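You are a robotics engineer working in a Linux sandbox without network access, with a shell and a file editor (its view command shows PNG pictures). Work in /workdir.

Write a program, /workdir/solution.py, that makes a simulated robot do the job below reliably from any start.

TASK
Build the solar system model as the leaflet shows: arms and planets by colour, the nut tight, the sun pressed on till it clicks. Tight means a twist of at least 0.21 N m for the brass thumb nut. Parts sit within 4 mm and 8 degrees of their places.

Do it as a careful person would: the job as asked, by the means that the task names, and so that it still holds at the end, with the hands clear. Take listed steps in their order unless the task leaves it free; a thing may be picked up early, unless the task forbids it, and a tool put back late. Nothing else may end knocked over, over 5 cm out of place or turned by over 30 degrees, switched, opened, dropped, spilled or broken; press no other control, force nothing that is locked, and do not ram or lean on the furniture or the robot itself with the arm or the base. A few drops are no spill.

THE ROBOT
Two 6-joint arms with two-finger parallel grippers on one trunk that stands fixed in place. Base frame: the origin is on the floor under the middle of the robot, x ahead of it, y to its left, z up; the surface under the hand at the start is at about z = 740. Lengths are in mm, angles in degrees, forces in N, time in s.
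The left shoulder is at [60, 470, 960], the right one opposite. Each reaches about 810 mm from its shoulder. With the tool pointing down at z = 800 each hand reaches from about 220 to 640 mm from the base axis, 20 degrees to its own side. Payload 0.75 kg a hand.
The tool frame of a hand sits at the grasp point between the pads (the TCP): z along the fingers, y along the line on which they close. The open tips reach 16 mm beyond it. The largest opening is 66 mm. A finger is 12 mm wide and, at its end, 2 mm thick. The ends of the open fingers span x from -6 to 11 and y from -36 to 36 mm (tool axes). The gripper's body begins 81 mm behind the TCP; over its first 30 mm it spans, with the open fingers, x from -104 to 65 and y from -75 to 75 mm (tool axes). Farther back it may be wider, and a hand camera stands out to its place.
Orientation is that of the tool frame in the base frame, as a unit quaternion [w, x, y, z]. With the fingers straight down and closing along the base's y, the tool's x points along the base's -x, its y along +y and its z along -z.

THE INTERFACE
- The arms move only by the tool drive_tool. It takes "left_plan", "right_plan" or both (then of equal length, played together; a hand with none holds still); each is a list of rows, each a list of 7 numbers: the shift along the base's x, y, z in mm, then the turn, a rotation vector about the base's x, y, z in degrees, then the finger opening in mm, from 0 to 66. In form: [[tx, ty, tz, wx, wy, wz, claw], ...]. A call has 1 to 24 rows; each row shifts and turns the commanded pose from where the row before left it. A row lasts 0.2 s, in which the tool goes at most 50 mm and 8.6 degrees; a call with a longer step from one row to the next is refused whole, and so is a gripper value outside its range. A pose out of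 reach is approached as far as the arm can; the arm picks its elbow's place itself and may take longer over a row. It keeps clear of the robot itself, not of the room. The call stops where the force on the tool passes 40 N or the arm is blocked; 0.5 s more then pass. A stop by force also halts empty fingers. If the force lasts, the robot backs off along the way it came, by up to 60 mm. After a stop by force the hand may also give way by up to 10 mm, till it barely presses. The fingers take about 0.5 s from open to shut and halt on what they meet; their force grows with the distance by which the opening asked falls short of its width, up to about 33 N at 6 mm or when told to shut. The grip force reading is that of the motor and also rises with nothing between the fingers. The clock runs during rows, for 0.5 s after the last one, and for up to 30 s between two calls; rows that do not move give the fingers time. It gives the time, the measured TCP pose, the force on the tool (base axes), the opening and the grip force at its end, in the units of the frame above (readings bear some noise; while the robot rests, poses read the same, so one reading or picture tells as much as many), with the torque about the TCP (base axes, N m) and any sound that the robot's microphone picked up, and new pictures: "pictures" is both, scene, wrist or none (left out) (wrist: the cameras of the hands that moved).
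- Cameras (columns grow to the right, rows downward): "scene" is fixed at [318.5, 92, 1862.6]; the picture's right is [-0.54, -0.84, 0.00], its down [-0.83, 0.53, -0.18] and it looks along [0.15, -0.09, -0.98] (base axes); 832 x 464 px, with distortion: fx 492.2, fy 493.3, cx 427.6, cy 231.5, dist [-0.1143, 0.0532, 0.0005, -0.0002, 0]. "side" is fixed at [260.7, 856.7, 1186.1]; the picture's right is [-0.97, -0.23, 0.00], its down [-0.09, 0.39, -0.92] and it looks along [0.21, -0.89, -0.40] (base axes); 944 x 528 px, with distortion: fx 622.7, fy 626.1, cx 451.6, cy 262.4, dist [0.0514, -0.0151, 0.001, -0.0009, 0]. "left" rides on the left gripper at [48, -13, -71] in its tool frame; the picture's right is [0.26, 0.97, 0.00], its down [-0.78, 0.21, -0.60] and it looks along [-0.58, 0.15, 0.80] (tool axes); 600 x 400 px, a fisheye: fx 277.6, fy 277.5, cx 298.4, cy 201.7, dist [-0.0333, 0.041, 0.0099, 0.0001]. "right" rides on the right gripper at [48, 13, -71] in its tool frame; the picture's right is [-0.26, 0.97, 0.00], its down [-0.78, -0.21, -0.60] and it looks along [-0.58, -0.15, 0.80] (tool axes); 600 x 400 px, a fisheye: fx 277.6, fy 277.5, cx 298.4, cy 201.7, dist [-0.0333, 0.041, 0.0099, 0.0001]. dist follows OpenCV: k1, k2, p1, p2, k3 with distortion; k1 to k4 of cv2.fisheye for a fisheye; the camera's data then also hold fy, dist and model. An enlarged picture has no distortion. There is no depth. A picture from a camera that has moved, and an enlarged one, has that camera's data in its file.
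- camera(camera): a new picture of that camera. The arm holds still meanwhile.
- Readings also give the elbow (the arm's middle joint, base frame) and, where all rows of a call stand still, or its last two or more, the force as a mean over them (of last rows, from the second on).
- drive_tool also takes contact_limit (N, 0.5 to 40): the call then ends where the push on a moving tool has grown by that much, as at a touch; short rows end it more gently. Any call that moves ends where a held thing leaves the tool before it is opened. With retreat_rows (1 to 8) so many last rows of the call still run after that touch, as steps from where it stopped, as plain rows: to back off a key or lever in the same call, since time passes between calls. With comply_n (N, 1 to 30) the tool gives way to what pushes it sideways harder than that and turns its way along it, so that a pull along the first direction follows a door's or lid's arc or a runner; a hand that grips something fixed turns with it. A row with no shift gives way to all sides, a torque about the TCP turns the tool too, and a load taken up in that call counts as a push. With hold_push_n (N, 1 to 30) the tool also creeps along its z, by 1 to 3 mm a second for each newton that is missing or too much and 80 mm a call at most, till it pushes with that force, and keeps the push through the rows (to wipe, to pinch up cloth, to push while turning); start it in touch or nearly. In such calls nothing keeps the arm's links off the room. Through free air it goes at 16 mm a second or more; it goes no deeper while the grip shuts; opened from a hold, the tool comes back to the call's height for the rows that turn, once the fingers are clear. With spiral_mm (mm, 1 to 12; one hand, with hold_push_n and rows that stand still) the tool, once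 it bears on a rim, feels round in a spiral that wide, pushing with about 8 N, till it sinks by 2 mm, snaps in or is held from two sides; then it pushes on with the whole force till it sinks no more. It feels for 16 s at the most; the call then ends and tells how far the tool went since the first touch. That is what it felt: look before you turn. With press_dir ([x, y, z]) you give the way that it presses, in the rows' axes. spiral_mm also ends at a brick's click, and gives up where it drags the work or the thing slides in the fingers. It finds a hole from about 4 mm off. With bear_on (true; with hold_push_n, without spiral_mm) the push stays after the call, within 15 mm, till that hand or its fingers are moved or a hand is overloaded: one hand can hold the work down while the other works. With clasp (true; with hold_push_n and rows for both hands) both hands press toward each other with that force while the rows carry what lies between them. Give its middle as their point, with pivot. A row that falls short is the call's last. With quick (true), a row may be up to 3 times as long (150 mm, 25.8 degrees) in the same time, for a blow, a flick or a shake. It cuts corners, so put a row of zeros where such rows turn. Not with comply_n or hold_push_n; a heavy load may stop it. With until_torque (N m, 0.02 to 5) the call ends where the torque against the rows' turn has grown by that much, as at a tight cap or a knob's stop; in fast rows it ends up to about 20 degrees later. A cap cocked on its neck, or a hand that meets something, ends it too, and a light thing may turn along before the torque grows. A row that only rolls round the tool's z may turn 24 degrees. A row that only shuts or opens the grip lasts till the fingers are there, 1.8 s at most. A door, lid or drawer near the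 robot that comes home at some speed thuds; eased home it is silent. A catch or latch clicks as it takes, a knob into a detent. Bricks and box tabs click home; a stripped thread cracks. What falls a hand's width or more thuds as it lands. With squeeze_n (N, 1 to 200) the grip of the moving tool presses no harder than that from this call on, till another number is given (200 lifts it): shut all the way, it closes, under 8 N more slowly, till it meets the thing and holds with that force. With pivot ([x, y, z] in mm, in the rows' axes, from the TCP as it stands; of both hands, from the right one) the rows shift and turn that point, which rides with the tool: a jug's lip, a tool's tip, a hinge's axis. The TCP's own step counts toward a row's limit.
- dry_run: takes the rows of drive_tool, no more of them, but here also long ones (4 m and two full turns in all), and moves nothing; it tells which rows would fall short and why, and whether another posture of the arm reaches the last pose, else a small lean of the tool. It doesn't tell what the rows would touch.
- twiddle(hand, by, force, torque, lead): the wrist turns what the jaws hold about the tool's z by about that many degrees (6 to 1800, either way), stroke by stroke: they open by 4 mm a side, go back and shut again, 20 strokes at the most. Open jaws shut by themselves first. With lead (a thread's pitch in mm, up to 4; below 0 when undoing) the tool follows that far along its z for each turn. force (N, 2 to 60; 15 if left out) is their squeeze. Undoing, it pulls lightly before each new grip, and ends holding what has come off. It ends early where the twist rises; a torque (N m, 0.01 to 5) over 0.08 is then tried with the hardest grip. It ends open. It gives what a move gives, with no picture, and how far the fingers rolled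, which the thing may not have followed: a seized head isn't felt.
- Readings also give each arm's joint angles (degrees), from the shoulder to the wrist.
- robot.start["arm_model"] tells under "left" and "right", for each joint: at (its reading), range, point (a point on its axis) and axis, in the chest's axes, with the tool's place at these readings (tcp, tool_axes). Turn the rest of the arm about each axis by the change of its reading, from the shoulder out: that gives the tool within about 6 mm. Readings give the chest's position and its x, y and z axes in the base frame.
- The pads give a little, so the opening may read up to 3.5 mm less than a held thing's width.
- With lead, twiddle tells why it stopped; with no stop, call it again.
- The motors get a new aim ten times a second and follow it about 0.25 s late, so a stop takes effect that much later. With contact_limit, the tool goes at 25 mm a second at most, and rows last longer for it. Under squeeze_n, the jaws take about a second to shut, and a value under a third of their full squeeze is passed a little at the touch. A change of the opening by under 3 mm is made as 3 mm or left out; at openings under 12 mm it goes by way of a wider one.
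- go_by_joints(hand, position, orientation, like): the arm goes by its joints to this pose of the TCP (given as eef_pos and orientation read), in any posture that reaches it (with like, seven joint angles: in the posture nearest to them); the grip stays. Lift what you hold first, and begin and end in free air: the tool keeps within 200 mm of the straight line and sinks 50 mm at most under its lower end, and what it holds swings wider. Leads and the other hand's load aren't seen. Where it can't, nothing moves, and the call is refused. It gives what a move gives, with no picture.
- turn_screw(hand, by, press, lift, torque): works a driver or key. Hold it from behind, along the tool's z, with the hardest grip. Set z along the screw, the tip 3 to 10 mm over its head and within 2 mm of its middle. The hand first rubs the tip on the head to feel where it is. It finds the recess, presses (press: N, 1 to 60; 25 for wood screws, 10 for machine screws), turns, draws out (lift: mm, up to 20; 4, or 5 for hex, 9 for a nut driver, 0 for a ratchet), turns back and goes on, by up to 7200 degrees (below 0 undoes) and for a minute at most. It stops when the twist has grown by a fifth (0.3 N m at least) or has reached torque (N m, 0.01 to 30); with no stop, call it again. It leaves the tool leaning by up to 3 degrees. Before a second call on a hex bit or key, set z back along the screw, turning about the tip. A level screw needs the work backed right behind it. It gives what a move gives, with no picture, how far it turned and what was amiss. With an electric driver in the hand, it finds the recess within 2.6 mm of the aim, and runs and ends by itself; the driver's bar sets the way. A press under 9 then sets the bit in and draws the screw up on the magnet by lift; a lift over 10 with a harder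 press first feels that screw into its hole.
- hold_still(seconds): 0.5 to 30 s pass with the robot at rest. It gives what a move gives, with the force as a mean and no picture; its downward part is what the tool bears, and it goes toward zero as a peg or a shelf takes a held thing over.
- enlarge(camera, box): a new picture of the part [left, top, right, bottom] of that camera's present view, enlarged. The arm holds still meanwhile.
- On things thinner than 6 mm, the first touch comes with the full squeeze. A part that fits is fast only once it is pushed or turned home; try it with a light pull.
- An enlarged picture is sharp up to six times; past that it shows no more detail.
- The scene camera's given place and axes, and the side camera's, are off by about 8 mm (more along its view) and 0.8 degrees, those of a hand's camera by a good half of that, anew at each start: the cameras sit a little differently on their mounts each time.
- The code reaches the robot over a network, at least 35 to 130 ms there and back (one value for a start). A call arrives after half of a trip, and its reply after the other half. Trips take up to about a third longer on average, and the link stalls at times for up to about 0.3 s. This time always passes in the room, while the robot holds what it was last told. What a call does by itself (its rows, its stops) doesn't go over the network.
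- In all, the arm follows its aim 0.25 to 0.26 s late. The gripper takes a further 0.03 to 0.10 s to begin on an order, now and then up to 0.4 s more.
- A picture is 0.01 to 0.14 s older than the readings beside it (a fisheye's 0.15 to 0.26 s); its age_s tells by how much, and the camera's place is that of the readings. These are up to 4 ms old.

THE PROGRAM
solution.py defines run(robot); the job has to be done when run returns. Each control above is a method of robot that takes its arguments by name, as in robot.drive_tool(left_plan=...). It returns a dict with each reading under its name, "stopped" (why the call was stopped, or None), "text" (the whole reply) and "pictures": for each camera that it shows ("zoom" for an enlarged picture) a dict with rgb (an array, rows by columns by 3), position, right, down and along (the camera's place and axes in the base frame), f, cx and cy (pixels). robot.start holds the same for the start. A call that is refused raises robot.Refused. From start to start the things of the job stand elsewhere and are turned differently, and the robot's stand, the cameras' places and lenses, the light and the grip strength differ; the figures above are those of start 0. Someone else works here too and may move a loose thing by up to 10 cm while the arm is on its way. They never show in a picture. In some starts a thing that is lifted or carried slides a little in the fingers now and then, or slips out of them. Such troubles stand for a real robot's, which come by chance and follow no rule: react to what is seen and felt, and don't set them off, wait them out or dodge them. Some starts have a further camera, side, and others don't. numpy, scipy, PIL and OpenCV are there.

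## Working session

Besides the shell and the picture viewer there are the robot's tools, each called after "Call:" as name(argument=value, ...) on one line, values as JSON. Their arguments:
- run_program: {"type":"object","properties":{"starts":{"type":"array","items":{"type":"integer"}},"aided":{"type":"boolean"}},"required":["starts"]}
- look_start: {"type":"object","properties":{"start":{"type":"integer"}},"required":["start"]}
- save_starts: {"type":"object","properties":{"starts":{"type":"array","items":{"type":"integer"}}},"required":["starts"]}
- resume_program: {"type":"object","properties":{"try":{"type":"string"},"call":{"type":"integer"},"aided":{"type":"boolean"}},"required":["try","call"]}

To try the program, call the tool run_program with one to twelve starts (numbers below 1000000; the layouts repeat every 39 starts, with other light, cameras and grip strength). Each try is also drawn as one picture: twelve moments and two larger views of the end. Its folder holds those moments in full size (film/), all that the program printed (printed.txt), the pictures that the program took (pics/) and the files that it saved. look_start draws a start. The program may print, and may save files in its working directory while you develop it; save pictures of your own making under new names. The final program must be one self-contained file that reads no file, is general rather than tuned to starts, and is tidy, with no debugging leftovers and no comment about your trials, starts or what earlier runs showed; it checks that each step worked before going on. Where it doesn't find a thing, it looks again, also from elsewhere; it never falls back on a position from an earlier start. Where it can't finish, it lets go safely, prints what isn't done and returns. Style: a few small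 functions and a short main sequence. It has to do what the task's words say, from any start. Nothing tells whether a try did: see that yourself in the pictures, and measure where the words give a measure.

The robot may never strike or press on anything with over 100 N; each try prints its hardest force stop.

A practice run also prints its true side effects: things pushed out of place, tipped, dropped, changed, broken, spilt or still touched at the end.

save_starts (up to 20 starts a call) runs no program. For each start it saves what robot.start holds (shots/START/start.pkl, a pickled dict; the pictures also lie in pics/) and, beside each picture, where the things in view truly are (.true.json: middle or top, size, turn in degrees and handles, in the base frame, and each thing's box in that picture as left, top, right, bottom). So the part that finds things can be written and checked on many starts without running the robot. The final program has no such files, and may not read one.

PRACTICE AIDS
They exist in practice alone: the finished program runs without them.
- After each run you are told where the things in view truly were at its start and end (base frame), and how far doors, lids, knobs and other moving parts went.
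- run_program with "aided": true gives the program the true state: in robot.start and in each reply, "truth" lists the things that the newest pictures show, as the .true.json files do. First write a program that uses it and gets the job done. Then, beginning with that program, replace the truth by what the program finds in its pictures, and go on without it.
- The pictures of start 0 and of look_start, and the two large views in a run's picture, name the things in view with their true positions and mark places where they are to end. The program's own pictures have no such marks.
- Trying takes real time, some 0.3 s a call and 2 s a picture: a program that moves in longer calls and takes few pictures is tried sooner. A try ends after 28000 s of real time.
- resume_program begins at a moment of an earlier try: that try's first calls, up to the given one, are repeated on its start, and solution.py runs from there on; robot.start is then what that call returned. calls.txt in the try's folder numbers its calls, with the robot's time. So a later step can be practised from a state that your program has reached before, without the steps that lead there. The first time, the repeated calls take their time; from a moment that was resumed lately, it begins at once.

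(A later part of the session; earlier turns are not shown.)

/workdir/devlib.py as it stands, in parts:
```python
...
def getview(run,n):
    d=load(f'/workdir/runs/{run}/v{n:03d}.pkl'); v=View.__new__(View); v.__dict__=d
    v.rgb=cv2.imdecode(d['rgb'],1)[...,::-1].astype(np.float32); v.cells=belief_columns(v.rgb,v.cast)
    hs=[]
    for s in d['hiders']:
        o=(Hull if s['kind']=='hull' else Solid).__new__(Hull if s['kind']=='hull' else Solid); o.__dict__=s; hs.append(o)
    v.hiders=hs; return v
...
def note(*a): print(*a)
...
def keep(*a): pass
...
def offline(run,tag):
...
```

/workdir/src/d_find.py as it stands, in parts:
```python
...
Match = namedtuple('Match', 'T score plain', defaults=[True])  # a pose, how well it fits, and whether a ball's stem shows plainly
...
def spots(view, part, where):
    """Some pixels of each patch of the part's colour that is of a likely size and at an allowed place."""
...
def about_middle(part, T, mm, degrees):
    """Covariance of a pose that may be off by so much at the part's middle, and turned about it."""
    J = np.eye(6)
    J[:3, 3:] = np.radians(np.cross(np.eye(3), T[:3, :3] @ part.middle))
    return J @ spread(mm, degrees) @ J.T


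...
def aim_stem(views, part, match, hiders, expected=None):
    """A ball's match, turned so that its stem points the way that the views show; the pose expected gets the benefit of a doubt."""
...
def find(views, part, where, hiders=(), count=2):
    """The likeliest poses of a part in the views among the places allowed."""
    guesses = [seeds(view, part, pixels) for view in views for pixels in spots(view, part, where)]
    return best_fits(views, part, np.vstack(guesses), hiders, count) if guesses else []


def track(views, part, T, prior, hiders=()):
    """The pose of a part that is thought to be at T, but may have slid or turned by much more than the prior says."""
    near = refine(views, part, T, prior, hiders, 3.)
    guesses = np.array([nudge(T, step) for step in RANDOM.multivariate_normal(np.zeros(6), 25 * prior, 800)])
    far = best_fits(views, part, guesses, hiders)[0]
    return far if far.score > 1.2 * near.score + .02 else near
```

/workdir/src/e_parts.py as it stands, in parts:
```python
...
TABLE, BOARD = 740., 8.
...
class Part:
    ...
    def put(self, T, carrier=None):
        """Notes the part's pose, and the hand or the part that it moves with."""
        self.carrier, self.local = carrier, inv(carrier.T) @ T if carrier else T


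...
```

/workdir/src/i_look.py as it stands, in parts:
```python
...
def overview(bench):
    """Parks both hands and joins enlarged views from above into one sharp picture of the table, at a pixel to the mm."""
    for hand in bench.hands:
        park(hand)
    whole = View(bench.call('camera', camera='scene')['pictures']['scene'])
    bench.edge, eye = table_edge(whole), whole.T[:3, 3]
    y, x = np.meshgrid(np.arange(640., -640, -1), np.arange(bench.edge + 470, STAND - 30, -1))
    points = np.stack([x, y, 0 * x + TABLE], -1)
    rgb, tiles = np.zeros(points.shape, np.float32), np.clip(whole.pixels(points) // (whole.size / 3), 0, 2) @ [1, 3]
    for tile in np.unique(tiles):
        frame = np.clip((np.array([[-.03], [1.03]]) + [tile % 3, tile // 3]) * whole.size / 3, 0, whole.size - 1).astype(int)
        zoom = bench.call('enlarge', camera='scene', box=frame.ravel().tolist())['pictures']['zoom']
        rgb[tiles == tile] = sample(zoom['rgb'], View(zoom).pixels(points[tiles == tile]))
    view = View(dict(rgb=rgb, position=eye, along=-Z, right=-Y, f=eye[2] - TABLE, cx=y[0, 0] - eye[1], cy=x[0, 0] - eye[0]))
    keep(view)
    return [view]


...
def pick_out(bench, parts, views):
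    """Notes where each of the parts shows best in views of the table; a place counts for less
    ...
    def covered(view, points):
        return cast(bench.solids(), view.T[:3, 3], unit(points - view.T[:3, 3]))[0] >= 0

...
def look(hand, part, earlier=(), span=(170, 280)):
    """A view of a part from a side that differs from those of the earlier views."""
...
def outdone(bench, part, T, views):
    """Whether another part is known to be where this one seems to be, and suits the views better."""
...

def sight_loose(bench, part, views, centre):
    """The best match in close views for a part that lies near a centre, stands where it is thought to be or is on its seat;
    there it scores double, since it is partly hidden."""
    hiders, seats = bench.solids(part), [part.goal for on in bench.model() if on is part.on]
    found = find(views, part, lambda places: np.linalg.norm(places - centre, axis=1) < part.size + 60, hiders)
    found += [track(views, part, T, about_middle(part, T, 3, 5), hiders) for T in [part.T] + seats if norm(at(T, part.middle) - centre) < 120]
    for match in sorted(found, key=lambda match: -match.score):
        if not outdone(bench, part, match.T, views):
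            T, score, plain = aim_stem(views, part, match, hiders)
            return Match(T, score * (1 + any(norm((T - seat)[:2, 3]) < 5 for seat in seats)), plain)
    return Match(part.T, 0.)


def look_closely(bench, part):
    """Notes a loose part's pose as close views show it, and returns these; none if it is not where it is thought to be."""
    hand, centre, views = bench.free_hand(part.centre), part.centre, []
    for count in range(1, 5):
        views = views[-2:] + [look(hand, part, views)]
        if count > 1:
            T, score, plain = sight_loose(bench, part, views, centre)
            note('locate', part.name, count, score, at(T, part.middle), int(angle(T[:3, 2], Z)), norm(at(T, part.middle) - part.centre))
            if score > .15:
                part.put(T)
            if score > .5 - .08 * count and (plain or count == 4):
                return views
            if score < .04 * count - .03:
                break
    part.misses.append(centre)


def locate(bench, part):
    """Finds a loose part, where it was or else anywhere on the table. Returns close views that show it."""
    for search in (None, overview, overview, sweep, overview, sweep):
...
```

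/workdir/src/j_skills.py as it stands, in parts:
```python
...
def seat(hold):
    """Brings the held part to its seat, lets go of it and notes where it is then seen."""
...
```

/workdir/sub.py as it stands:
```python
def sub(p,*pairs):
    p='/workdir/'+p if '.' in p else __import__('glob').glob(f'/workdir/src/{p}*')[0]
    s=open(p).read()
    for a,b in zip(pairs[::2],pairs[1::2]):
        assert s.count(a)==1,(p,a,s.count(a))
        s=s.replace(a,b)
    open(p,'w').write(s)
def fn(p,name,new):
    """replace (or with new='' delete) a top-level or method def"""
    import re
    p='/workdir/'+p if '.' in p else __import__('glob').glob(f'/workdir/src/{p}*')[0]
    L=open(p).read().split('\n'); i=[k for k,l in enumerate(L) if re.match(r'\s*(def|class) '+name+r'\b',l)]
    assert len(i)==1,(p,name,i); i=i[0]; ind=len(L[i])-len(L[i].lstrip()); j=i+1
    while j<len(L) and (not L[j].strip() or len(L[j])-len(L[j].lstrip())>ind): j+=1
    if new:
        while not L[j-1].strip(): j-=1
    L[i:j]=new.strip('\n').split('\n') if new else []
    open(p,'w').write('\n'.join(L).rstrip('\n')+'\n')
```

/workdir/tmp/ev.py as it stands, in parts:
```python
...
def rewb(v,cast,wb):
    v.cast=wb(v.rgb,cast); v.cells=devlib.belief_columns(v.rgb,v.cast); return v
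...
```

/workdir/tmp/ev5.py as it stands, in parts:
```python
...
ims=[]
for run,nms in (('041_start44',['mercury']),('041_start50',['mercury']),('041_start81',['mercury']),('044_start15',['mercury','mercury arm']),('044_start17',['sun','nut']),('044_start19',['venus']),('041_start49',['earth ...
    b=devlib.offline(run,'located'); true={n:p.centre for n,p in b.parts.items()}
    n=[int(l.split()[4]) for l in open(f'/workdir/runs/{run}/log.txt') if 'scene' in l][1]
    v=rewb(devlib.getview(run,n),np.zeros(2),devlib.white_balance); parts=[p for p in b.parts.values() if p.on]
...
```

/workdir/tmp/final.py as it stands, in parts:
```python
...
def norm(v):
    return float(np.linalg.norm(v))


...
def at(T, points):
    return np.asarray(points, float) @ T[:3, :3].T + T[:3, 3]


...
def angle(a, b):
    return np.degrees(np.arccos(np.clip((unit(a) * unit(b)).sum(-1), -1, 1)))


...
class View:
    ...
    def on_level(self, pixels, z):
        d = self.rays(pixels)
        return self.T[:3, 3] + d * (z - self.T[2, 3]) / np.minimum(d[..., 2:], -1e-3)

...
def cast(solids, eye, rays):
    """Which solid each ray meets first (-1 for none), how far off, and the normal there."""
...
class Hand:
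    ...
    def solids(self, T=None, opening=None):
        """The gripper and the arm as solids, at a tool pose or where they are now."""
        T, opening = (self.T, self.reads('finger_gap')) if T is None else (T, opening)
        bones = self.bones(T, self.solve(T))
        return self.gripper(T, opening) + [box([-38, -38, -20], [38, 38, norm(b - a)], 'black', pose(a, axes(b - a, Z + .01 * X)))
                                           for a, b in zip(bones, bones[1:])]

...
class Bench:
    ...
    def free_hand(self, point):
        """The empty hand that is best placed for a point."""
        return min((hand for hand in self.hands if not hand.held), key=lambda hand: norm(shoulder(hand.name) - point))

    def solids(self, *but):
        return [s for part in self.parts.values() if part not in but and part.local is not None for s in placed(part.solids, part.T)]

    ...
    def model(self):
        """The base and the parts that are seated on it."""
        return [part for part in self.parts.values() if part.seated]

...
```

View /workdir/tmp/m.png

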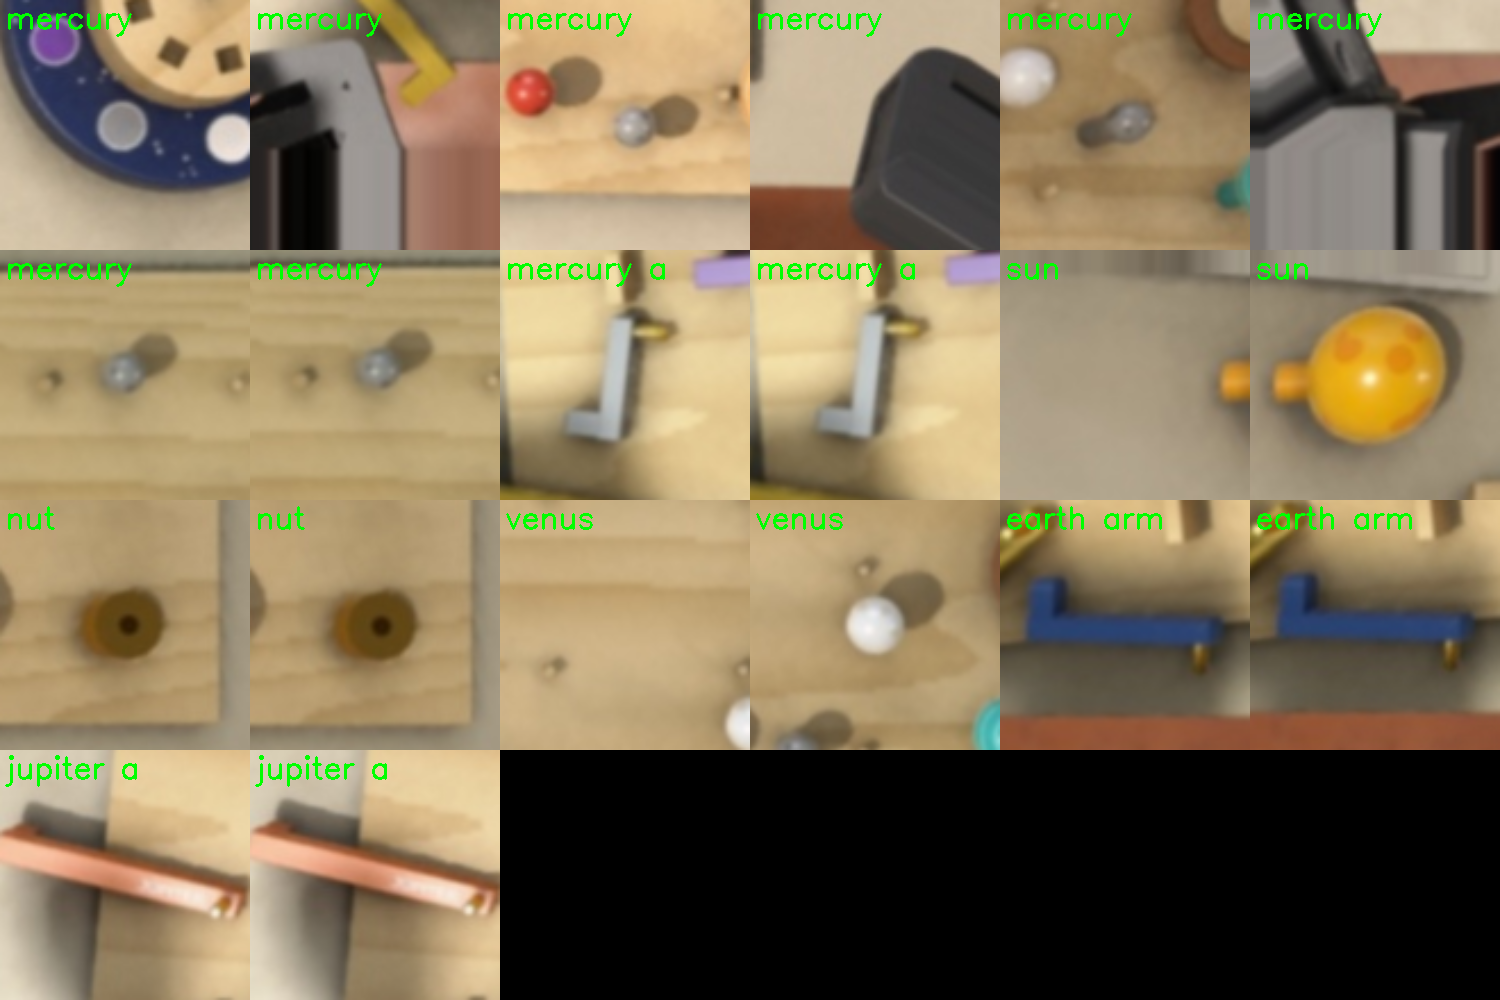

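```bash
cd /workdir && cat > tmp/e1.py <<'EOF'
from sub import *
sub('i_',"    keep(view)\n    return [view]","    view.hiders = [solid for hand in bench.hands for solid in hand.solids()]\n    keep(view)\n    return [view]",
"return cast(bench.solids(), view.T","return cast(bench.solids() + view.hiders, view.T")
EOF
PYTHONPATH=. python3 tmp/e1.py && cat > tmp/ev6.py <<'EOF'
from tmp.ev import *
for run,nm in (('044_start17','nut'),('041_start49','earth arm'),('044_start86','jupiter arm'),('044_start15','mercury arm'),('044_start15','mercury'),('041_start81','mercury'),('041_start50','mercury')):
    b=devlib.offline(run,'located'); p=b.parts[nm]; true=p.centre
    n=[int(l.split()[4]) for l in open(f'/workdir/runs/{run}/log.txt') if 'scene' in l][1]
    v=rewb(devlib.getview(run,n),np.zeros(2),devlib.white_balance); parts=[p for p in b.parts.values() if p.on]
    v.hiders=[s for h in offline(run,'survey').hands for s in h.solids()]
    for q in parts: q.put(None)
    b.base.put(getview(run,n+1).parts["base"]); out=[]
    for i in range(8):
        L=[]; devlib.note=lambda *a:L.append(a); devlib.pick_out(b,[p],[v]); a=L[-1]
        out.append((round(float(a[2]),2),int(norm((a[4]-true)[:2]))))
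    print(run,nm,out,[v.on_level(s,TABLE+20).mean(0)[:2].round().tolist() for s in spots(v,p,b.on_table)][:12])
EOF
./py tmp/ev6.py
```

```text
044_start17 nut [(0.6, 24), (0.59, 9), (0.59, 3), (0.61, 2), (0.59, 0), (0.6, 20), (0.62, 0), (0.59, 0)] [[700.0, -218.0], [435.0, -283.0], [408.0, 352.0], [370.0, -479.0]]
041_start49 earth arm [(0.52, 5), (0.56, 24), (0.41, 1), (0.51, 2), (0.51, 7), (0.51, 4), (0.43, 22), (0.55, 19)] [[621.0, 15.0], [609.0, 84.0], [589.0, -26.0], [547.0, 100.0], [556.0, -33.0], [564.0, -244.0], [519.0, -24.0], [325.0, 344.0]]
044_start86 jupiter arm [(0.3, 3), (0.32, 4), (0.31, 2), (0.36, 3), (0.3, 5), (0.3, 3), (0.31, 1), (0.31, 1)] [[607.0, 601.0], [589.0, -615.0], [567.0, 587.0], [486.0, 261.0], [511.0, 610.0], [408.0, 596.0], [433.0, -615.0], [469.0, 612.0], [467.0, 440.0], [354.0, 590.0], [286.0, 606.0], [322.0, -616.0]]
044_start15 mercury arm [(0.35, 12), (0.4, 7), (0.39, 3), (0.33, 4), (0.4, 5), (0.36, 1), (0.37, 2), (0.4, 5)] [[652.0, 332.0], [614.0, -489.0], [593.0, -339.0], [573.0, -437.0], [563.0, -494.0], [510.0, -415.0], [510.0, -365.0], [396.0, -9.0], [466.0, -40.0], [443.0, -82.0], [426.0, 194.0], [402.0, -151.0]]
044_start15 mercury [(0.17, 708), (0.17, 721), (0.2, 713), (0.2, 707), (0.19, 717), (0.2, 711), (0.19, 707), (0.21, 715)] [[656.0, 327.0], [592.0, -338.0], [513.0, -419.0], [401.0, -26.0], [443.0, -79.0], [428.0, 10.0], [401.0, -152.0], [401.0, 18.0], [367.0, 339.0], [366.0, 22.0], [293.0, 107.0]]
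041_start81 mercury [(0.23, 779), (0.23, 779), (0.2, 775), (0.23, 781), (0.24, 780), (0.23, 781), (0.23, 781), (0.2, 770)] [[725.0, -553.0], [616.0, 439.0], [498.0, -273.0], [450.0, 32.0], [480.0, -319.0], [435.0, 473.0], [415.0, -18.0], [346.0, -37.0], [367.0, -40.0], [342.0, 56.0], [343.0, 0.0], [261.0, 481.0]]
041_start50 mercury [(0.06, 270), (0.17, 4), (0.16, 4), (0.15, 4), (0.17, 4), (0.08, 266), (0.14, 4), (0.17, 4)] [[673.0, 190.0], [666.0, 329.0], [555.0, -129.0], [470.0, -55.0], [474.0, 351.0], [461.0, 9.0], [475.0, -28.0], [430.0, -14.0], [428.0, -75.0], [382.0, 101.0], [348.0, -351.0], [319.0, -597.0]]
```

```bash
cd /workdir && cat > tmp/e1.py <<'EOF'
from sub import *
fn('i_', 'sight_loose', '''def sight_loose(bench, part, views, centre):
    """The best match in close views for a part that lies near a centre, stands where it is thought to be or is on its seat."""
    hiders, guesses = bench.solids(part), [part.T] + [part.goal for on in bench.model() if on is part.on]
    found = find(views, part, lambda places: np.linalg.norm(places - centre, axis=1) < part.size + 60, hiders)
    found += [track(views, part, T, about_middle(part, T, 3, 5), hiders) for T in guesses if norm(at(T, part.middle) - centre) < 120]
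    for match in sorted(found, key=lambda match: -match.score):
        if not outdone(bench, part, match.T, views):
            return aim_stem(views, part, match, hiders)
    return Match(part.T, 0.)
''')
fn('i_','look_closely','''def look_closely(bench, part):
    """Notes a loose part's pose as close views show it, and returns these; none if it is not where it is thought to be.
    A faint match counts double if it stays at one place from all sides."""
    hand, centre, views, places = bench.free_hand(part.centre), part.centre, [], []
    for count in range(1, 5):
        views = views[-2:] + [look(hand, part, views)]
        if count > 1:
            T, score, plain = sight_loose(bench, part, views, centre)
            places.append(at(T, part.middle))
            score *= 1 + (count == 4 and np.ptp(places, axis=0).max() < 2)
            note('locate', part.name, count, score, at(T, part.middle), int(angle(T[:3, 2], Z)), norm(at(T, part.middle) - part.centre))
            if score > .15:
                part.put(T)
            if score > .5 - .08 * count and (plain or count == 4):
                return views
            if score < .04 * count - .04:
                break
    part.misses.append(centre)
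''')
EOF
PYTHONPATH=. python3 tmp/e1.py; W=220 ./lv 044_start124 3300 3600 " pic "; grep -n "REPLY" runs/044_start124/log.txt | grep -i "force" | cut -c1-250
```

```text
3306 centred [1 3.2 4.3 0.3 1.4 0.1] 19.40
3310 straighten saturn arm [-6.7 0.8 0 ] (left c1.4 p[0 0 2.] w58 z[-0.1 0 -1 ] lean7 o66.0)
3323 last look 0.92 [0.1 1.3 -1.8 -0.7 0.3 0 ]
3328 close in [0.8 1.8 -1.1 0.4 0.5 0.2]
3337 centred [2 -0.4 -0.3 2.6 0.6 0 ] 55.10
3340 straighten neptune arm [-1 -8.4 0 ] (right c1.1 p[0 0 0.] w31.0 z[0 0 -1.] lean2 o45.0)
3356 last look 0.92 [-0.3 0.3 0.2 0 0 0 ]
3358 close in [-0.3 3.3 1.7 -0.1 0.1 0.3]
3367 centred [-0.1 0.6 -0.9 -0.1 0.4 0.5] 29.30
3378 arm mercury arm [(0.31,0.4,-1.1),0.29,0.38,-2.6),0.31,0.4,-0.7),0.16,0.25,4.3))]
3378 arm venus arm [(0.46,0.52,1.7))]
3378 arm earth arm [(0.56,0.66,0.7))]
3378 arm mars arm [(0.5,0.61,-4.8))]
3378 arm jupiter arm [(0.51,0.59,0.7))]
3378 arm saturn arm [(0.64,0.74,4.6))]
3378 arm uranus arm [(0.76,0.85,-1.3))]
3378 arm neptune arm [(0.64,0.69,2.2))]
3378 look over {'mars': (0.84), 'earth': (0.77), 'venus': (0.81), 'mercury': (0.65), 'neptune': (0.9), 'uranus': (0.94), 'saturn': (0.79), 'jupiter': (0.62), 'ring': (0.75)}
3378 straighten mars arm [-0.9 -4.7 0 ] (right c4.2 p[0 0 0.] w21.0 z[0.2 0.1 -1 ] lean12 o35.0)
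3389 last look 0.85 [-1.4 0 0.9 0.3 -0.2 0 ]
3394 close in [-1.6 0.4 5.1 0 -0.2 0.1]
3402 centred [2.1 1.3 1.7 0 -0.4 -0.4] 19.00
3406 straighten saturn arm [-4.6 0.6 0 ] (left c1.2 p[0 0 2.] w58 z[-0.1 0 -1 ] lean4 o66.0)
3420 last look 0.92 [-0.5 -0.3 -1.5 -0.7 0.1 0 ]
3424 close in [0.7 -4 2 -0.1 -0.3 -0.4]
3429 centred [-1.4 1.8 -0.5 0.6 1.8 -0.2] 56.60
3439 arm mercury arm [(0.3,0.38,-1.1),0.29,0.36,-2.9),0.32,0.42,-0.8),0.17,0.26,4.3))]
3439 arm venus arm [(0.46,0.52,1.7))]
3439 arm earth arm [(0.55,0.65,0.8))]
3439 arm mars arm [(0.49,0.6,-3.9))]
3439 arm jupiter arm [(0.51,0.6,0.7))]
3439 arm saturn arm [(0.66,0.76,3.0))]
3439 arm uranus arm [(0.76,0.85,-1.3))]
3439 arm neptune arm [(0.64,0.69,2.2))]
3439 look over {'mars': (0.84), 'earth': (0.77), 'venus': (0.82), 'mercury': (0.64), 'neptune': (0.9), 'uranus': (0.94), 'saturn': (0.8), 'jupiter': (0.62), 'ring': (0.74)}
3439 straighten mars arm [-0.7 -3.9 0 ] (right c2.8 p[0 0 0.] w21.0 z[0.3 0 -0.9] lean19 o35.0)
3449 last look 0.84 [-1.3 0.4 0.5 -0.4 -0.3 0 ]
3454 close in [-0.9 3.1 -7.1 -0.4 0 0.2]
3454 TROUBLE the right fingers met something
3463 locate base 0.62 [0 0.5 0 0 0 0 ]
3463 straighten saturn arm [-3 0.4 0 ] (left c1.2 p[0 0 2.] w58 z[-0.2 0 -1 ] lean12 o66.0)
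3478 last look 0.91 [-0.3 -0.4 -1.3 -0.7 0 0 ]
3482 close in [2.8 2.3 -0.5 0 0.4 0.5]
3491 centred [-0.7 -1.2 1.9 -0.4 2.7 -0.8] 55.50
3501 arm mercury arm [(0.3,0.39,-1.0),0.3,0.39,-2.7),0.3,0.39,-0.8),0.17,0.26,4.2))]
3501 arm venus arm [(0.46,0.52,1.7))]
3501 arm earth arm [(0.56,0.67,0.8))]
3501 arm mars arm [(0.5,0.61,-4.3))]
3501 arm jupiter arm [(0.5,0.58,0.7))]
3501 arm saturn arm [(0.64,0.74,2.0))]
3501 arm uranus arm [(0.77,0.85,-1.3))]
3501 arm neptune arm [(0.64,0.69,2.2))]
3501 look over {'mars': (0.85), 'earth': (0.77), 'venus': (0.82), 'mercury': (0.66), 'neptune': (0.89), 'uranus': (0.94), 'saturn': (0.8), 'jupiter': (0.62), 'ring': (0.74)}
3504 arm mercury arm [(0.3,0.39,-0.8),0.28,0.36,-3.1),0.29,0.37,-0.6),0.16,0.25,4.3))]
3504 arm venus arm [(0.46,0.52,1.7))]
3504 arm earth arm [(0.56,0.67,0.7))]
3504 arm mars arm [(0.5,0.6,-4.4))]
3504 arm jupiter arm [(0.5,0.59,0.7))]
3504 arm saturn arm [(0.64,0.74,2.1))]
3504 arm uranus arm [(0.77,0.85,-1.3))]
3504 arm neptune arm [(0.64,0.69,2.2))]
3504 look over {'mars': (0.85), 'earth': (0.77), 'venus': (0.82), 'mercury': (0.64), 'neptune': (0.9), 'uranus': (0.94), 'saturn': (0.8), 'jupiter': (0.62), 'ring': (0.74)}
3504 END cpu 496.44 rss 303
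206:[939 c259 t625] REPLY drive_tool stopped in row 6 (left hand): the force on the tool passed its limit at 40 N (the readings are from after the stop); the commanded pose is now the measured one stopped in row 6 (left hand): the force on the tool p
```

```bash
cd /workdir && grep -E "  arm mars|straighten|centred" runs/044_start124/log.txt | sed -E 's/np.float64//g' | cut -c1-200; grep -hE "straighten|centred" runs/04[14]_start*/log.txt | cut -c1-150
```

```text
[2698 c819 t1638]   arm mars arm [((0.47), (0.59), (0.5))]
[5009 c1221 t2483]   arm mars arm [((0.46), (0.59), (-0.2))]
[5034 c1231 t2494]   arm mars arm [((0.51), (0.65), (2.9))]
[5054 c1236 t2500]   arm mars arm [((0.3), (0.43), (-5.5)), ((0.32), (0.46), (-5.7)), ((0.32), (0.47), (-5.8)), ((0.32), (0.46), (-5.8)), ((0.13), (0.22), (-2.0)), ((0.03), (0.08), (6.9))]
[6543 c1610 t3259]   arm mars arm [((0.5), (0.61), (-4.9))]
[6544 c1610 t3259] straighten earth arm [2.7 2.1 0. ] (right c1.2 p[0. 0. 0.] w25.0 z[-0.1  0.2 -1. ] lean11 o39.0)
[6571 c1622 t3279] centred [ 0.2  0.6 -0.8  1.  -0.8 -0.2] 23.20
[6577 c1625 t3283] straighten mars arm [-0.9 -4.8  0. ] (right c3.1 p[0. 0. 0.] w21.0 z[ 0.1  0.2 -1. ] lean14 o35.0)
[6614 c1641 t3306] centred [1.  3.2 4.3 0.3 1.4 0.1] 19.40
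[6622 c1644 t3310] straighten saturn arm [-6.7  0.8  0. ] (left c1.4 p[0. 0. 2.] w58 z[-0.1 -0.  -1. ] lean7 o66.0)
[6664 c1661 t3337] centred [ 2.  -0.4 -0.3  2.6  0.6  0. ] 55.10
[6672 c1664 t3340] straighten neptune arm [-1.  -8.4  0. ] (right c1.1 p[0. 0. 0.] w31.0 z[-0. -0. -1.] lean2 o45.0)
[6709 c1679 t3367] centred [-0.1  0.6 -0.9 -0.1  0.4  0.5] 29.30
[6737 c1692 t3378]   arm mars arm [((0.5), (0.61), (-4.8))]
[6738 c1692 t3378] straighten mars arm [-0.9 -4.7  0. ] (right c4.2 p[0. 0. 0.] w21.0 z[ 0.2  0.1 -1. ] lean12 o35.0)
[6773 c1708 t3402] centred [ 2.1  1.3  1.7  0.  -0.4 -0.4] 19.00
[6781 c1712 t3406] straighten saturn arm [-4.6  0.6  0. ] (left c1.2 p[0. 0. 2.] w58 z[-0.1 -0.  -1. ] lean4 o66.0)
[6810 c1725 t3429] centred [-1.4  1.8 -0.5  0.6  1.8 -0.2] 56.60
[6837 c1738 t3439]   arm mars arm [((0.49), (0.6), (-3.9))]
[6837 c1738 t3439] straighten mars arm [-0.7 -3.9  0. ] (right c2.8 p[0. 0. 0.] w21.0 z[ 0.3  0.  -0.9] lean19 o35.0)
[6869 c1752 t3463] straighten saturn arm [-3.   0.4  0. ] (left c1.2 p[0. 0. 2.] w58 z[-0.2 -0.  -1. ] lean12 o66.0)
[6904 c1769 t3491] centred [-0.7 -1.2  1.9 -0.4  2.7 -0.8] 55.50
[6924 c1782 t3501]   arm mars arm [((0.5), (0.61), (-4.3))]
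[6937 c1791 t3504]   arm mars arm [((0.5), (0.6), (-4.4))]
[6952 c1804 t3602] straighten jupiter arm [-0.3  3.6  0. ] (right c0.9 p[0. 0. 0.] w46 z[-0.1  0.1 -1. ] lean7 o60)
[6982 c1819 t3626] centred [ 0.7  0.6 -0.2  0.4 -0.2 -0.1] 44.50
[7440 c1999 t3996] straighten mercury arm [0.9 2.8 0. ] (right c1.0 p[0. 0. 0.] w18 z[-0. -0. -1.] lean2 o32)
[7459 c2010 t4015] centred [ 0.1 -1.2  0.6 -0.  -0.5 -0.1] 16.00
[7469 c2014 t4020] straighten mars arm [4.2 2.5 0. ] (right c1.0 p[0. 0. 0.] w21.0 z[-0.1  0.  -1. ] lean5 o35.0)
[7497 c2030 t4043] centred [-1.1 -1.4 -0.1 -0.2 -0.5  0. ] 19.20
[7504 c2033 t4047] straighten uranus arm [-10.7   2.7   0. ] (left c1.0 p[0. 0. 0.] w32 z[-0.1 -0.1 -1. ] lean6 o46)
[7545 c2047 t4070] centred [ 1.1 -0.1  0.1 -0.1  0.3 -0.1] 30.40
[7570 c2059 t4081] straighten mars arm [2.2 1.3 0. ] (right c1.1 p[0. 0. 0.] w21.0 z[-0.1  0.1 -1. ] lean4 o35.0)
[7592 c2071 t4100] centred [ 0.1  0.   1.2 -0.1 -0.4 -0.1] 19.20
[7615 c2082 t4110] straighten uranus arm [-2.4  0.7  0. ] (left c1.0 p[0. 0. 0.] w32 z[-0.2 -0.1 -1. ] lean12 o46)
[7633 c2092 t4126] centred [-0.4  0.6  0.1  0.1  0.7 -0.1] 30.40
[6487 c1682 t3310] straighten mercury arm [-0.6 -2.6  0. ] (right c0.9 p[0. 0. 0.] w18 z[-0.1  0.  -1. ] lean4 o32)
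[6513 c1696 t3332] centred [ 1.   0.4  1.6 -0.5  1.  -0.1] 16.20
[6522 c1700 t3337] straighten saturn arm [ 2.4 -4.5  0. ] (right c2.4 p[0. 0. 2.] w58 z[ 0.5 -0.1 -0.9] lean30 o66.0)
[6562 c1715 t3355] centred [-0.4 -0.6 -3.2 -1.1 -2.7 -1.2] 57.00
[6587 c1729 t3365] straighten saturn arm [ 1.5 -2.7  0. ] (right c2.4 p[0. 0. 2.] w58 z[ 0.4 -0.1 -0.9] lean25 o66.0)
[6611 c1745 t3389] centred [-1.3  1.3  0.9 -0.2  0.3  0.3] 55.40
[6631 c1758 t3398] straighten saturn arm [ 1.3 -2.4  0. ] (right c2.2 p[0. 0. 2.] w58 z[ 0.4 -0.1 -0.9] lean27 o66.0)
[6659 c1772 t3420] centred [-0.4 -1.4 -1.9 -1.  -0.6 -0.6] 54.80
[7732 c1884 t4053] straighten mercury arm [-0.2 -3.4  0. ] (right c3.5 p[0. 0. 0.] w18 z[ 0.1  0.1 -1. ] lean6 o32)
[7756 c1898 t4076] centred [ 0.3  0.5 -1.7 -1.   0.1 -0.2] 16.10
[7763 c1902 t4081] straighten earth arm [-5.8 -0.2  0. ] (left c1.4 p[0. 0. 0.] w25.0 z[-0.   0.1 -1. ] lean7 o39.0)
[7802 c1921 t4118] straighten mars arm [-4.1 -4.4  0. ] (left c1.0 p[0. 0. 0.] w21.0 z[ 0.   0.1 -1. ] lean4 o35.0)
[7835 c1932 t4144] straighten mars arm [-4.1 -4.4  0. ] (left c1.0 p[0. 0. 0.] w21.0 z[-0.2  0.  -1. ] lean9 o35.0)
[7861 c1945 t4166] centred [ 0.8  0.5 -1.9 -0.3  0.6  0. ] 19.20
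[7879 c1956 t4174] straighten mercury arm [-0.1 -3.   0. ] (right c2.5 p[0. 0. 0.] w18 z[ 0.   0.3 -1. ] lean16 o32)
[7904 c1969 t4196] centred [-1.   0.3 -0.3 -0.9  0.4  0.1] 16.10
[7911 c1972 t4200] straighten earth arm [-5.3 -0.2  0. ] (left c1.0 p[0. 0. 0.] w25.0 z[ 0. -0. -1.] lean1 o39.0)
[7946 c1991 t4231] centred [ 0.9 -0.7  1.9  1.5  1.8  0. ] 23.10
[7954 c1995 t4236] straighten mars arm [-1.9 -1.9  0. ] (left c1.0 p[0. 0. 0.] w21.0 z[-0.2  0.  -1. ] lean9 o35.0)
[7978 c2010 t4255] centred [-0.6 -0.2 -0.   0.   1.1 -0.1] 19.20
[7996 c2021 t4264] straighten mercury arm [-0.1 -3.   0. ] (right c8.3 p[0. 0. 0.] w18 z[-0.1  0.2 -1. ] lean13 o32)
[8021 c2037 t4288] centred [ 0.8 -0.2  1.1 -0.9  0.2 -0.1] 16.10
[8040 c2049 t4298] straighten earth arm [-2.8 -0.   0. ] (left c1.1 p[0. 0. 0.] w25.0 z[-0.  -0.2 -1. ] lean11 o39.0)
[8062 c2061 t4318] centred [-0.4  0.3  0.2 -0.2  1.7 -0.1] 21.60
[8207 c2197 t4375] straighten saturn arm [-6.   1.9  0. ] (left c1.9 p[0. 0. 2.] w58 z[-0.4 -0.2 -0.9] lean25 o66.0)
[8259 c2214 t4404] centred [ 0.3  0.2  0.2 -0.5  2.6 -1.4] 55.00
[8267 c2218 t4408] straighten uranus arm [-5.2 -2.6  0. ] (left c1.2 p[0. 0. 0.] w32 z[ 0.  -0.1 -1. ] lean3 o46)
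[8289 c2232 t4426] centred [ 0.9 -0.1  2.   1.6  1.1  0.3] 30.00
[8295 c2235 t4430] straighten neptune arm [-2.6 -8.1  0. ] (right c0.9 p[0. 0. 0.] w31.0 z[-0.1  0.  -1. ] lean7 o45.0)
[8324 c2250 t4455] centred [-0.5 -2.4 -0.2 -1.1  0.3  0.1] 29.30
[6638 c1703 t3445] straighten mars arm [1.6 2.  0. ] (right c1.1 p[0. 0. 0.] w21.0 z[ 0.1  0.1 -1. ] lean6 o35.0)
[6660 c1714 t3463] centred [ 0.8  0.7  0.8  1.  -0.7 -0.4] 19.10
[6666 c1717 t3466] straighten jupiter arm [ 0.3 -7.8  0. ] (right c2.4 p[0. 0. 0.] w46 z[ 0.3  0.3 -0.9] lean23 o60)
[6699 c1728 t3480] centred [ 0.2  1.3  0.9  0.3 -0.2  0.4] 44.60
[6708 c1732 t3485] straighten saturn arm [-5.2  4.1  0. ] (left c1.5 p[0. 0. 2.] w58 z[-0.2 -0.1 -1. ] lean11 o66.0)
[6746 c1746 t3508] centred [ 0.7 -0.1 -0.4  1.1  1.9 -0.5] 56.40
[6756 c1750 t3513] straighten neptune arm [-4.1 -5.   0. ] (left c1.0 p[0. 0. 0.] w31.0 z[-0.1 -0.1 -1. ] lean7 o45.0)
[6780 c1764 t3531] centred [ 0.7  0.3 -0.2 -1.  -0.4  0. ] 29.40
[6800 c1775 t3539] straighten jupiter arm [ 0.2 -4.   0. ] (right c4.0 p[0. 0. 0.] w46 z[ 0.3  0.1 -1. ] lean17 o60)
[6838 c1791 t3563] centred [ 0.6 -0.6  1.  -1.1  0.6  0.1] 44.60
[6850 c1794 t3566] straighten saturn arm [-2.6  2.1  0. ] (left c1.3 p[0. 0. 2.] w58 z[-0.1 -0.1 -1. ] lean8 o66.0)
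[6883 c1805 t3586] centred [-0.7  0.  -0.4  0.6  0.9  0.1] 55.10
[6891 c1809 t3591] straighten neptune arm [-2.2 -2.6  0. ] (left c1.0 p[0. 0. 0.] w31.0 z[-0.1 -0.  -1. ] lean5 o45.0)
[6925 c1821 t3608] centred [-0.   0.6  0.7 -0.7  1.   0. ] 29.40
[6844 c1657 t3394] straighten saturn arm [4.8 4.8 0. ] (right c1.1 p[0. 0. 2.] w58 z[ 0.  0. -1.] lean0 o66.0)
[6887 c1672 t3417] centred [ 0.4  0.5 -1.5  0.2 -0.2  0. ] 55.10
[6896 c1675 t3421] straighten neptune arm [-2.   2.1  0. ] (left c1.4 p[0. 0. 0.] w31.0 z[-0.1 -0.2 -1. ] lean14 o45.0)
[6924 c1690 t3445] centred [0.2 1.1 0.1 1.  0.4 0.1] 29.30
[6949 c1703 t3455] straighten mercury arm [ 2.9 -0.2  0. ] (left c1.1 p[0. 0. 0.] w18 z[-0. -0. -1.] lean2 o32)
[6974 c1716 t3477] centred [-1.4  1.6  0.1  0.9  0.3 -0.1] 16.20
[7274 c1879 t3843] straighten earth arm [-2.7 -1.3  0. ] (right c1.0 p[0. 0. 0.] w25.0 z[-0.1  0.  -1. ] lean8 o39.0)
[7292 c1892 t3862] centred [ 0.2  1.2  1.1 -1.  -0.2 -0.1] 23.40
[7299 c1895 t3866] straighten jupiter arm [ 2.  -4.2  0. ] (right c2.7 p[0. 0. 0.] w46 z[ 0.3  0.1 -1. ] lean17 o60)
[7318 c1907 t3881] centred [-0.1  0.7  0.  -0.2  0.2  0.1] 44.50
[7326 c1911 t3886] straighten saturn arm [-9.3  2.5  0. ] (left c2.4 p[0. 0. 2.] w58 z[-0.1 -0.  -1. ] lean7 o66.0)
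[7371 c1929 t3915] centred [ 1.  -0.8  1.9 -0.1 -0.   0.2] 55.00
[7377 c1933 t3919] straighten neptune arm [-1.9 -6.3  0. ] (right c1.0 p[0. 0. 0.] w31.0 z[-0.   0.1 -1. ] lean4 o45.0)
[7404 c1948 t3945] centred [ 0.  -0.1 -0.9 -0.4  0.3 -0.2] 29.20
[7424 c1962 t3955] straighten saturn arm [-2.9  0.9  0. ] (left c1.2 p[0. 0. 2.] w58 z[-0.2 -0.1 -1. ] lean11 o66.0)
[7450 c1978 t3979] centred [-0.1 -0.4 -1.2  0.2  0.7  0.1] 56.20
[7457 c1982 t3983] straighten uranus arm [-2.5 -1.3  0. ] (left c0.9 p[0. 0. 0.] w32 z[-0.  -0.1 -1. ] lean3 o46)
[7474 c1995 t3999] centred [-0.8  0.4  2.1  0.3  1.1 -0.2] 30.00
[7493 c2009 t4009] straighten saturn arm [-2.8  0.9  0. ] (left c1.4 p[0. 0. 2.] w58 z[-0.2 -0.  -1. ] lean10 o66.0)
[7513 c2021 t4027] centred [ 0.9 -1.3  0.8 -0.   0.8 -0.2] 56.90
[6544 c1610 t3259] straighten earth arm [2.7 2.1 0. ] (right c1.2 p[0. 0. 0.] w25.0 z[-0.1  0.2 -1. ] lean11 o39.0)
[6571 c1622 t3279] centred [ 0.2  0.6 -0.8  1.  -0.8 -0.2] 23.20
[6577 c1625 t3283] straighten mars arm [-0.9 -4.8  0. ] (right c3.1 p[0. 0. 0.] w21.0 z[ 0.1  0.2 -1. ] lean14 o35.0)
[6614 c1641 t3306] centred [1.  3.2 4.3 0.3 1.4 0.1] 19.40
[6622 c1644 t3310] straighten saturn arm [-6.7  0.8  0. ] (left c1.4 p[0. 0. 2.] w58 z[-0.1 -0.  -1. ] lean7 o66.0)
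[6664 c1661 t3337] centred [ 2.  -0.4 -0.3  2.6  0.6  0. ] 55.10
[6672 c1664 t3340] straighten neptune arm [-1.  -8.4  0. ] (right c1.1 p[0. 0. 0.] w31.0 z[-0. -0. -1.] lean2 o45.0)
[6709 c1679 t3367] centred [-0.1  0.6 -0.9 -0.1  0.4  0.5] 29.30
[6738 c1692 t3378] straighten mars arm [-0.9 -4.7  0. ] (right c4.2 p[0. 0. 0.] w21.0 z[ 0.2  0.1 -1. ] lean12 o35.0)
[6773 c1708 t3402] centred [ 2.1  1.3  1.7  0.  -0.4 -0.4] 19.00
[6781 c1712 t3406] straighten saturn arm [-4.6  0.6  0. ] (left c1.2 p[0. 0. 2.] w58 z[-0.1 -0.  -1. ] lean4 o66.0)
[6810 c1725 t3429] centred [-1.4  1.8 -0.5  0.6  1.8 -0.2] 56.60
[6837 c1738 t3439] straighten mars arm [-0.7 -3.9  0. ] (right c2.8 p[0. 0. 0.] w21.0 z[ 0.3  0.  -0.9] lean19 o35.0)
[6869 c1752 t3463] straighten saturn arm [-3.   0.4  0. ] (left c1.2 p[0. 0. 2.] w58 z[-0.2 -0.  -1. ] lean12 o66.0)
[6904 c1769 t3491] centred [-0.7 -1.2  1.9 -0.4  2.7 -0.8] 55.50
[7241 c1770 t3753] straighten earth arm [ 2.7 -3.4  0. ] (right c1.9 p[0. 0. 0.] w25.0 z[ 0.2 -0.  -1. ] lean11 o39.0)
[7260 c1782 t3772] centred [ 0.7  0.5  0.8 -0.6  0.3 -0. ] 23.20
[7267 c1786 t3777] straighten mars arm [-6.5  0.3  0. ] (left c1.1 p[0. 0. 0.] w21.0 z[-0.2 -0.1 -1. ] lean11 o35.0)
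[7296 c1801 t3803] centred [ 0.3 -0.8 -1.5  0.6  1.3 -0.2] 19.20
[7305 c1805 t3808] straighten saturn arm [0.6 5.4 0. ] (right c0.9 p[0. 0. 2.] w58 z[-0.  0. -1.] lean0 o66.0)
[7342 c1822 t3837] centred [ 0.6  0.6  0.7  0.4  0.2 -0. ] 56.70
[7370 c1835 t3847] straighten mars arm [-2.5  0.2  0. ] (left c1.4 p[0. 0. 0.] w21.0 z[-0.1 -0.  -1. ] lean4 o35.0)
[7390 c1850 t3871] centred [-0.5  0.   1.2  0.2  1.4  0.2] 19.20
[6736 c1686 t3545] straighten venus arm [1.5 2.7 0. ] (right c1.3 p[0. 0. 0.] w24 z[-0.1  0.  -1. ] lean7 o38)
[6757 c1700 t3566] centred [ 1.8  1.6 -1.2 -0.3  0.   0. ] 22.20
[6765 c1703 t3570] straighten jupiter arm [3.3 0.8 0. ] (left c1.1 p[0. 0. 0.] w46 z[-0.2 -0.1 -1. ] lean13 o60)
[6802 c1718 t3594] centred [ 0.  -0.6  2.   0.9 -0.2  0.2] 44.20
[6529 c1608 t3304] straighten earth arm [-5.4 -0.5  0. ] (left c1.2 p[0. 0. 0.] w25.0 z[ 0.1 -0.  -1. ] lean4 o39.0)
[6561 c1625 t3329] centred [ 1.8 -1.8  4.   1.5  0.9  0.1] 20.90
[6570 c1628 t3332] straighten jupiter arm [-0.2  4.8  0. ] (right c0.9 p[0. 0. 0.] w46 z[-0.  0. -1.] lean2 o60)
[6595 c1639 t3353] centred [ 0.3  1.6  0.5  0.9 -0.1  0. ] 44.20
[6620 c1651 t3361] straighten earth arm [-3.3 -0.3  0. ] (left c1.3 p[0. 0. 0.] w25.0 z[-0.3 -0.1 -0.9] lean19 o39.0)
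[6640 c1662 t3380] centred [-0.1  0.5 -0.5  0.1  0.9 -0.4] 23.20
[7543 c1955 t3953] straighten venus arm [-2.8  0.2  0. ] (left c1.1 p[0. 0. 0.] w24 z[-0.2  0.  -1. ] lean10 o38)
[7565 c1971 t3976] centred [ 0.2 -0.1 -0.1  0.5  0.3 -0.1] 22.20
[7572 c1974 t3980] straighten mars arm [0.3 2.6 0. ] (right c1.0 p[0. 0. 0.] w21.0 z[-0.  0. -1.] lean1 o35.0)
[7591 c1989 t4005] centred [-0.4 -0.6  0.4  0.4 -0.1 -0. ] 19.10
[7596 c1992 t4008] straighten saturn arm [ 3.1 -0.3  0. ] (right c0.8 p[0. 0. 2.] w58 z[-0. -0. -1.] lean1 o66.0)
[7616 c2006 t4028] centred [ 0.7  0.4  1.  -0.5 -0.5 -0.1] 55.40
[6597 c1662 t3393] straighten earth arm [1.1 4.  0. ] (right c1.0 p[0. 0. 0.] w25.0 z[-0.1 -0.  -1. ] lean4 o39.0)
[6623 c1677 t3416] centred [-0.6  1.8  0.2  1.2 -0.7  0.2] 23.20
[6632 c1680 t3419] straighten saturn arm [5.1 3.4 0. ] (right c1.0 p[0. 0. 2.] w58 z[ 0.  0. -1.] lean1 o66.0)
[6663 c1694 t3439] centred [ 1.7  1.7  0.3  0.9 -1.4  0.2] 54.90
[6674 c1697 t3443] straighten uranus arm [0.9 4.1 0. ] (right c1.8 p[0. 0. 0.] w32 z[ 0.2  0.2 -1. ] lean13 o46)
[6698 c1709 t3463] centred [ 0.3  0.4  0.7  1.3 -0.2  0.4] 30.20
[6819 c1697 t3553] straighten mars arm [-3.9 -0.3  0. ] (left c1.1 p[0. 0. 0.] w21.0 z[-0.1  0.1 -1. ] lean8 o35.0)
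[6844 c1712 t3577] centred [ 0.6  0.9 -0.2  2.2  1.  -0.2] 19.40
[6851 c1715 t3580] straighten saturn arm [-0.   8.9  0. ] (right c1.3 p[0. 0. 2.] w58 z[ 0. -0. -1.] lean3 o66.0)
[6896 c1728 t3604] centred [-0.4 -0.6  0.   0.5  1.5  0.1] 55.10
[6914 c1737 t3614] straighten saturn arm [-0.1  3.6  0. ] (right c0.8 p[0. 0. 2.] w58 z[ 0.  0. -1.] lean0 o66.0)
[6942 c1748 t3632] centred [-0.3 -1.1 -0.1 -0.3  0.2 -0. ] 56.80
```

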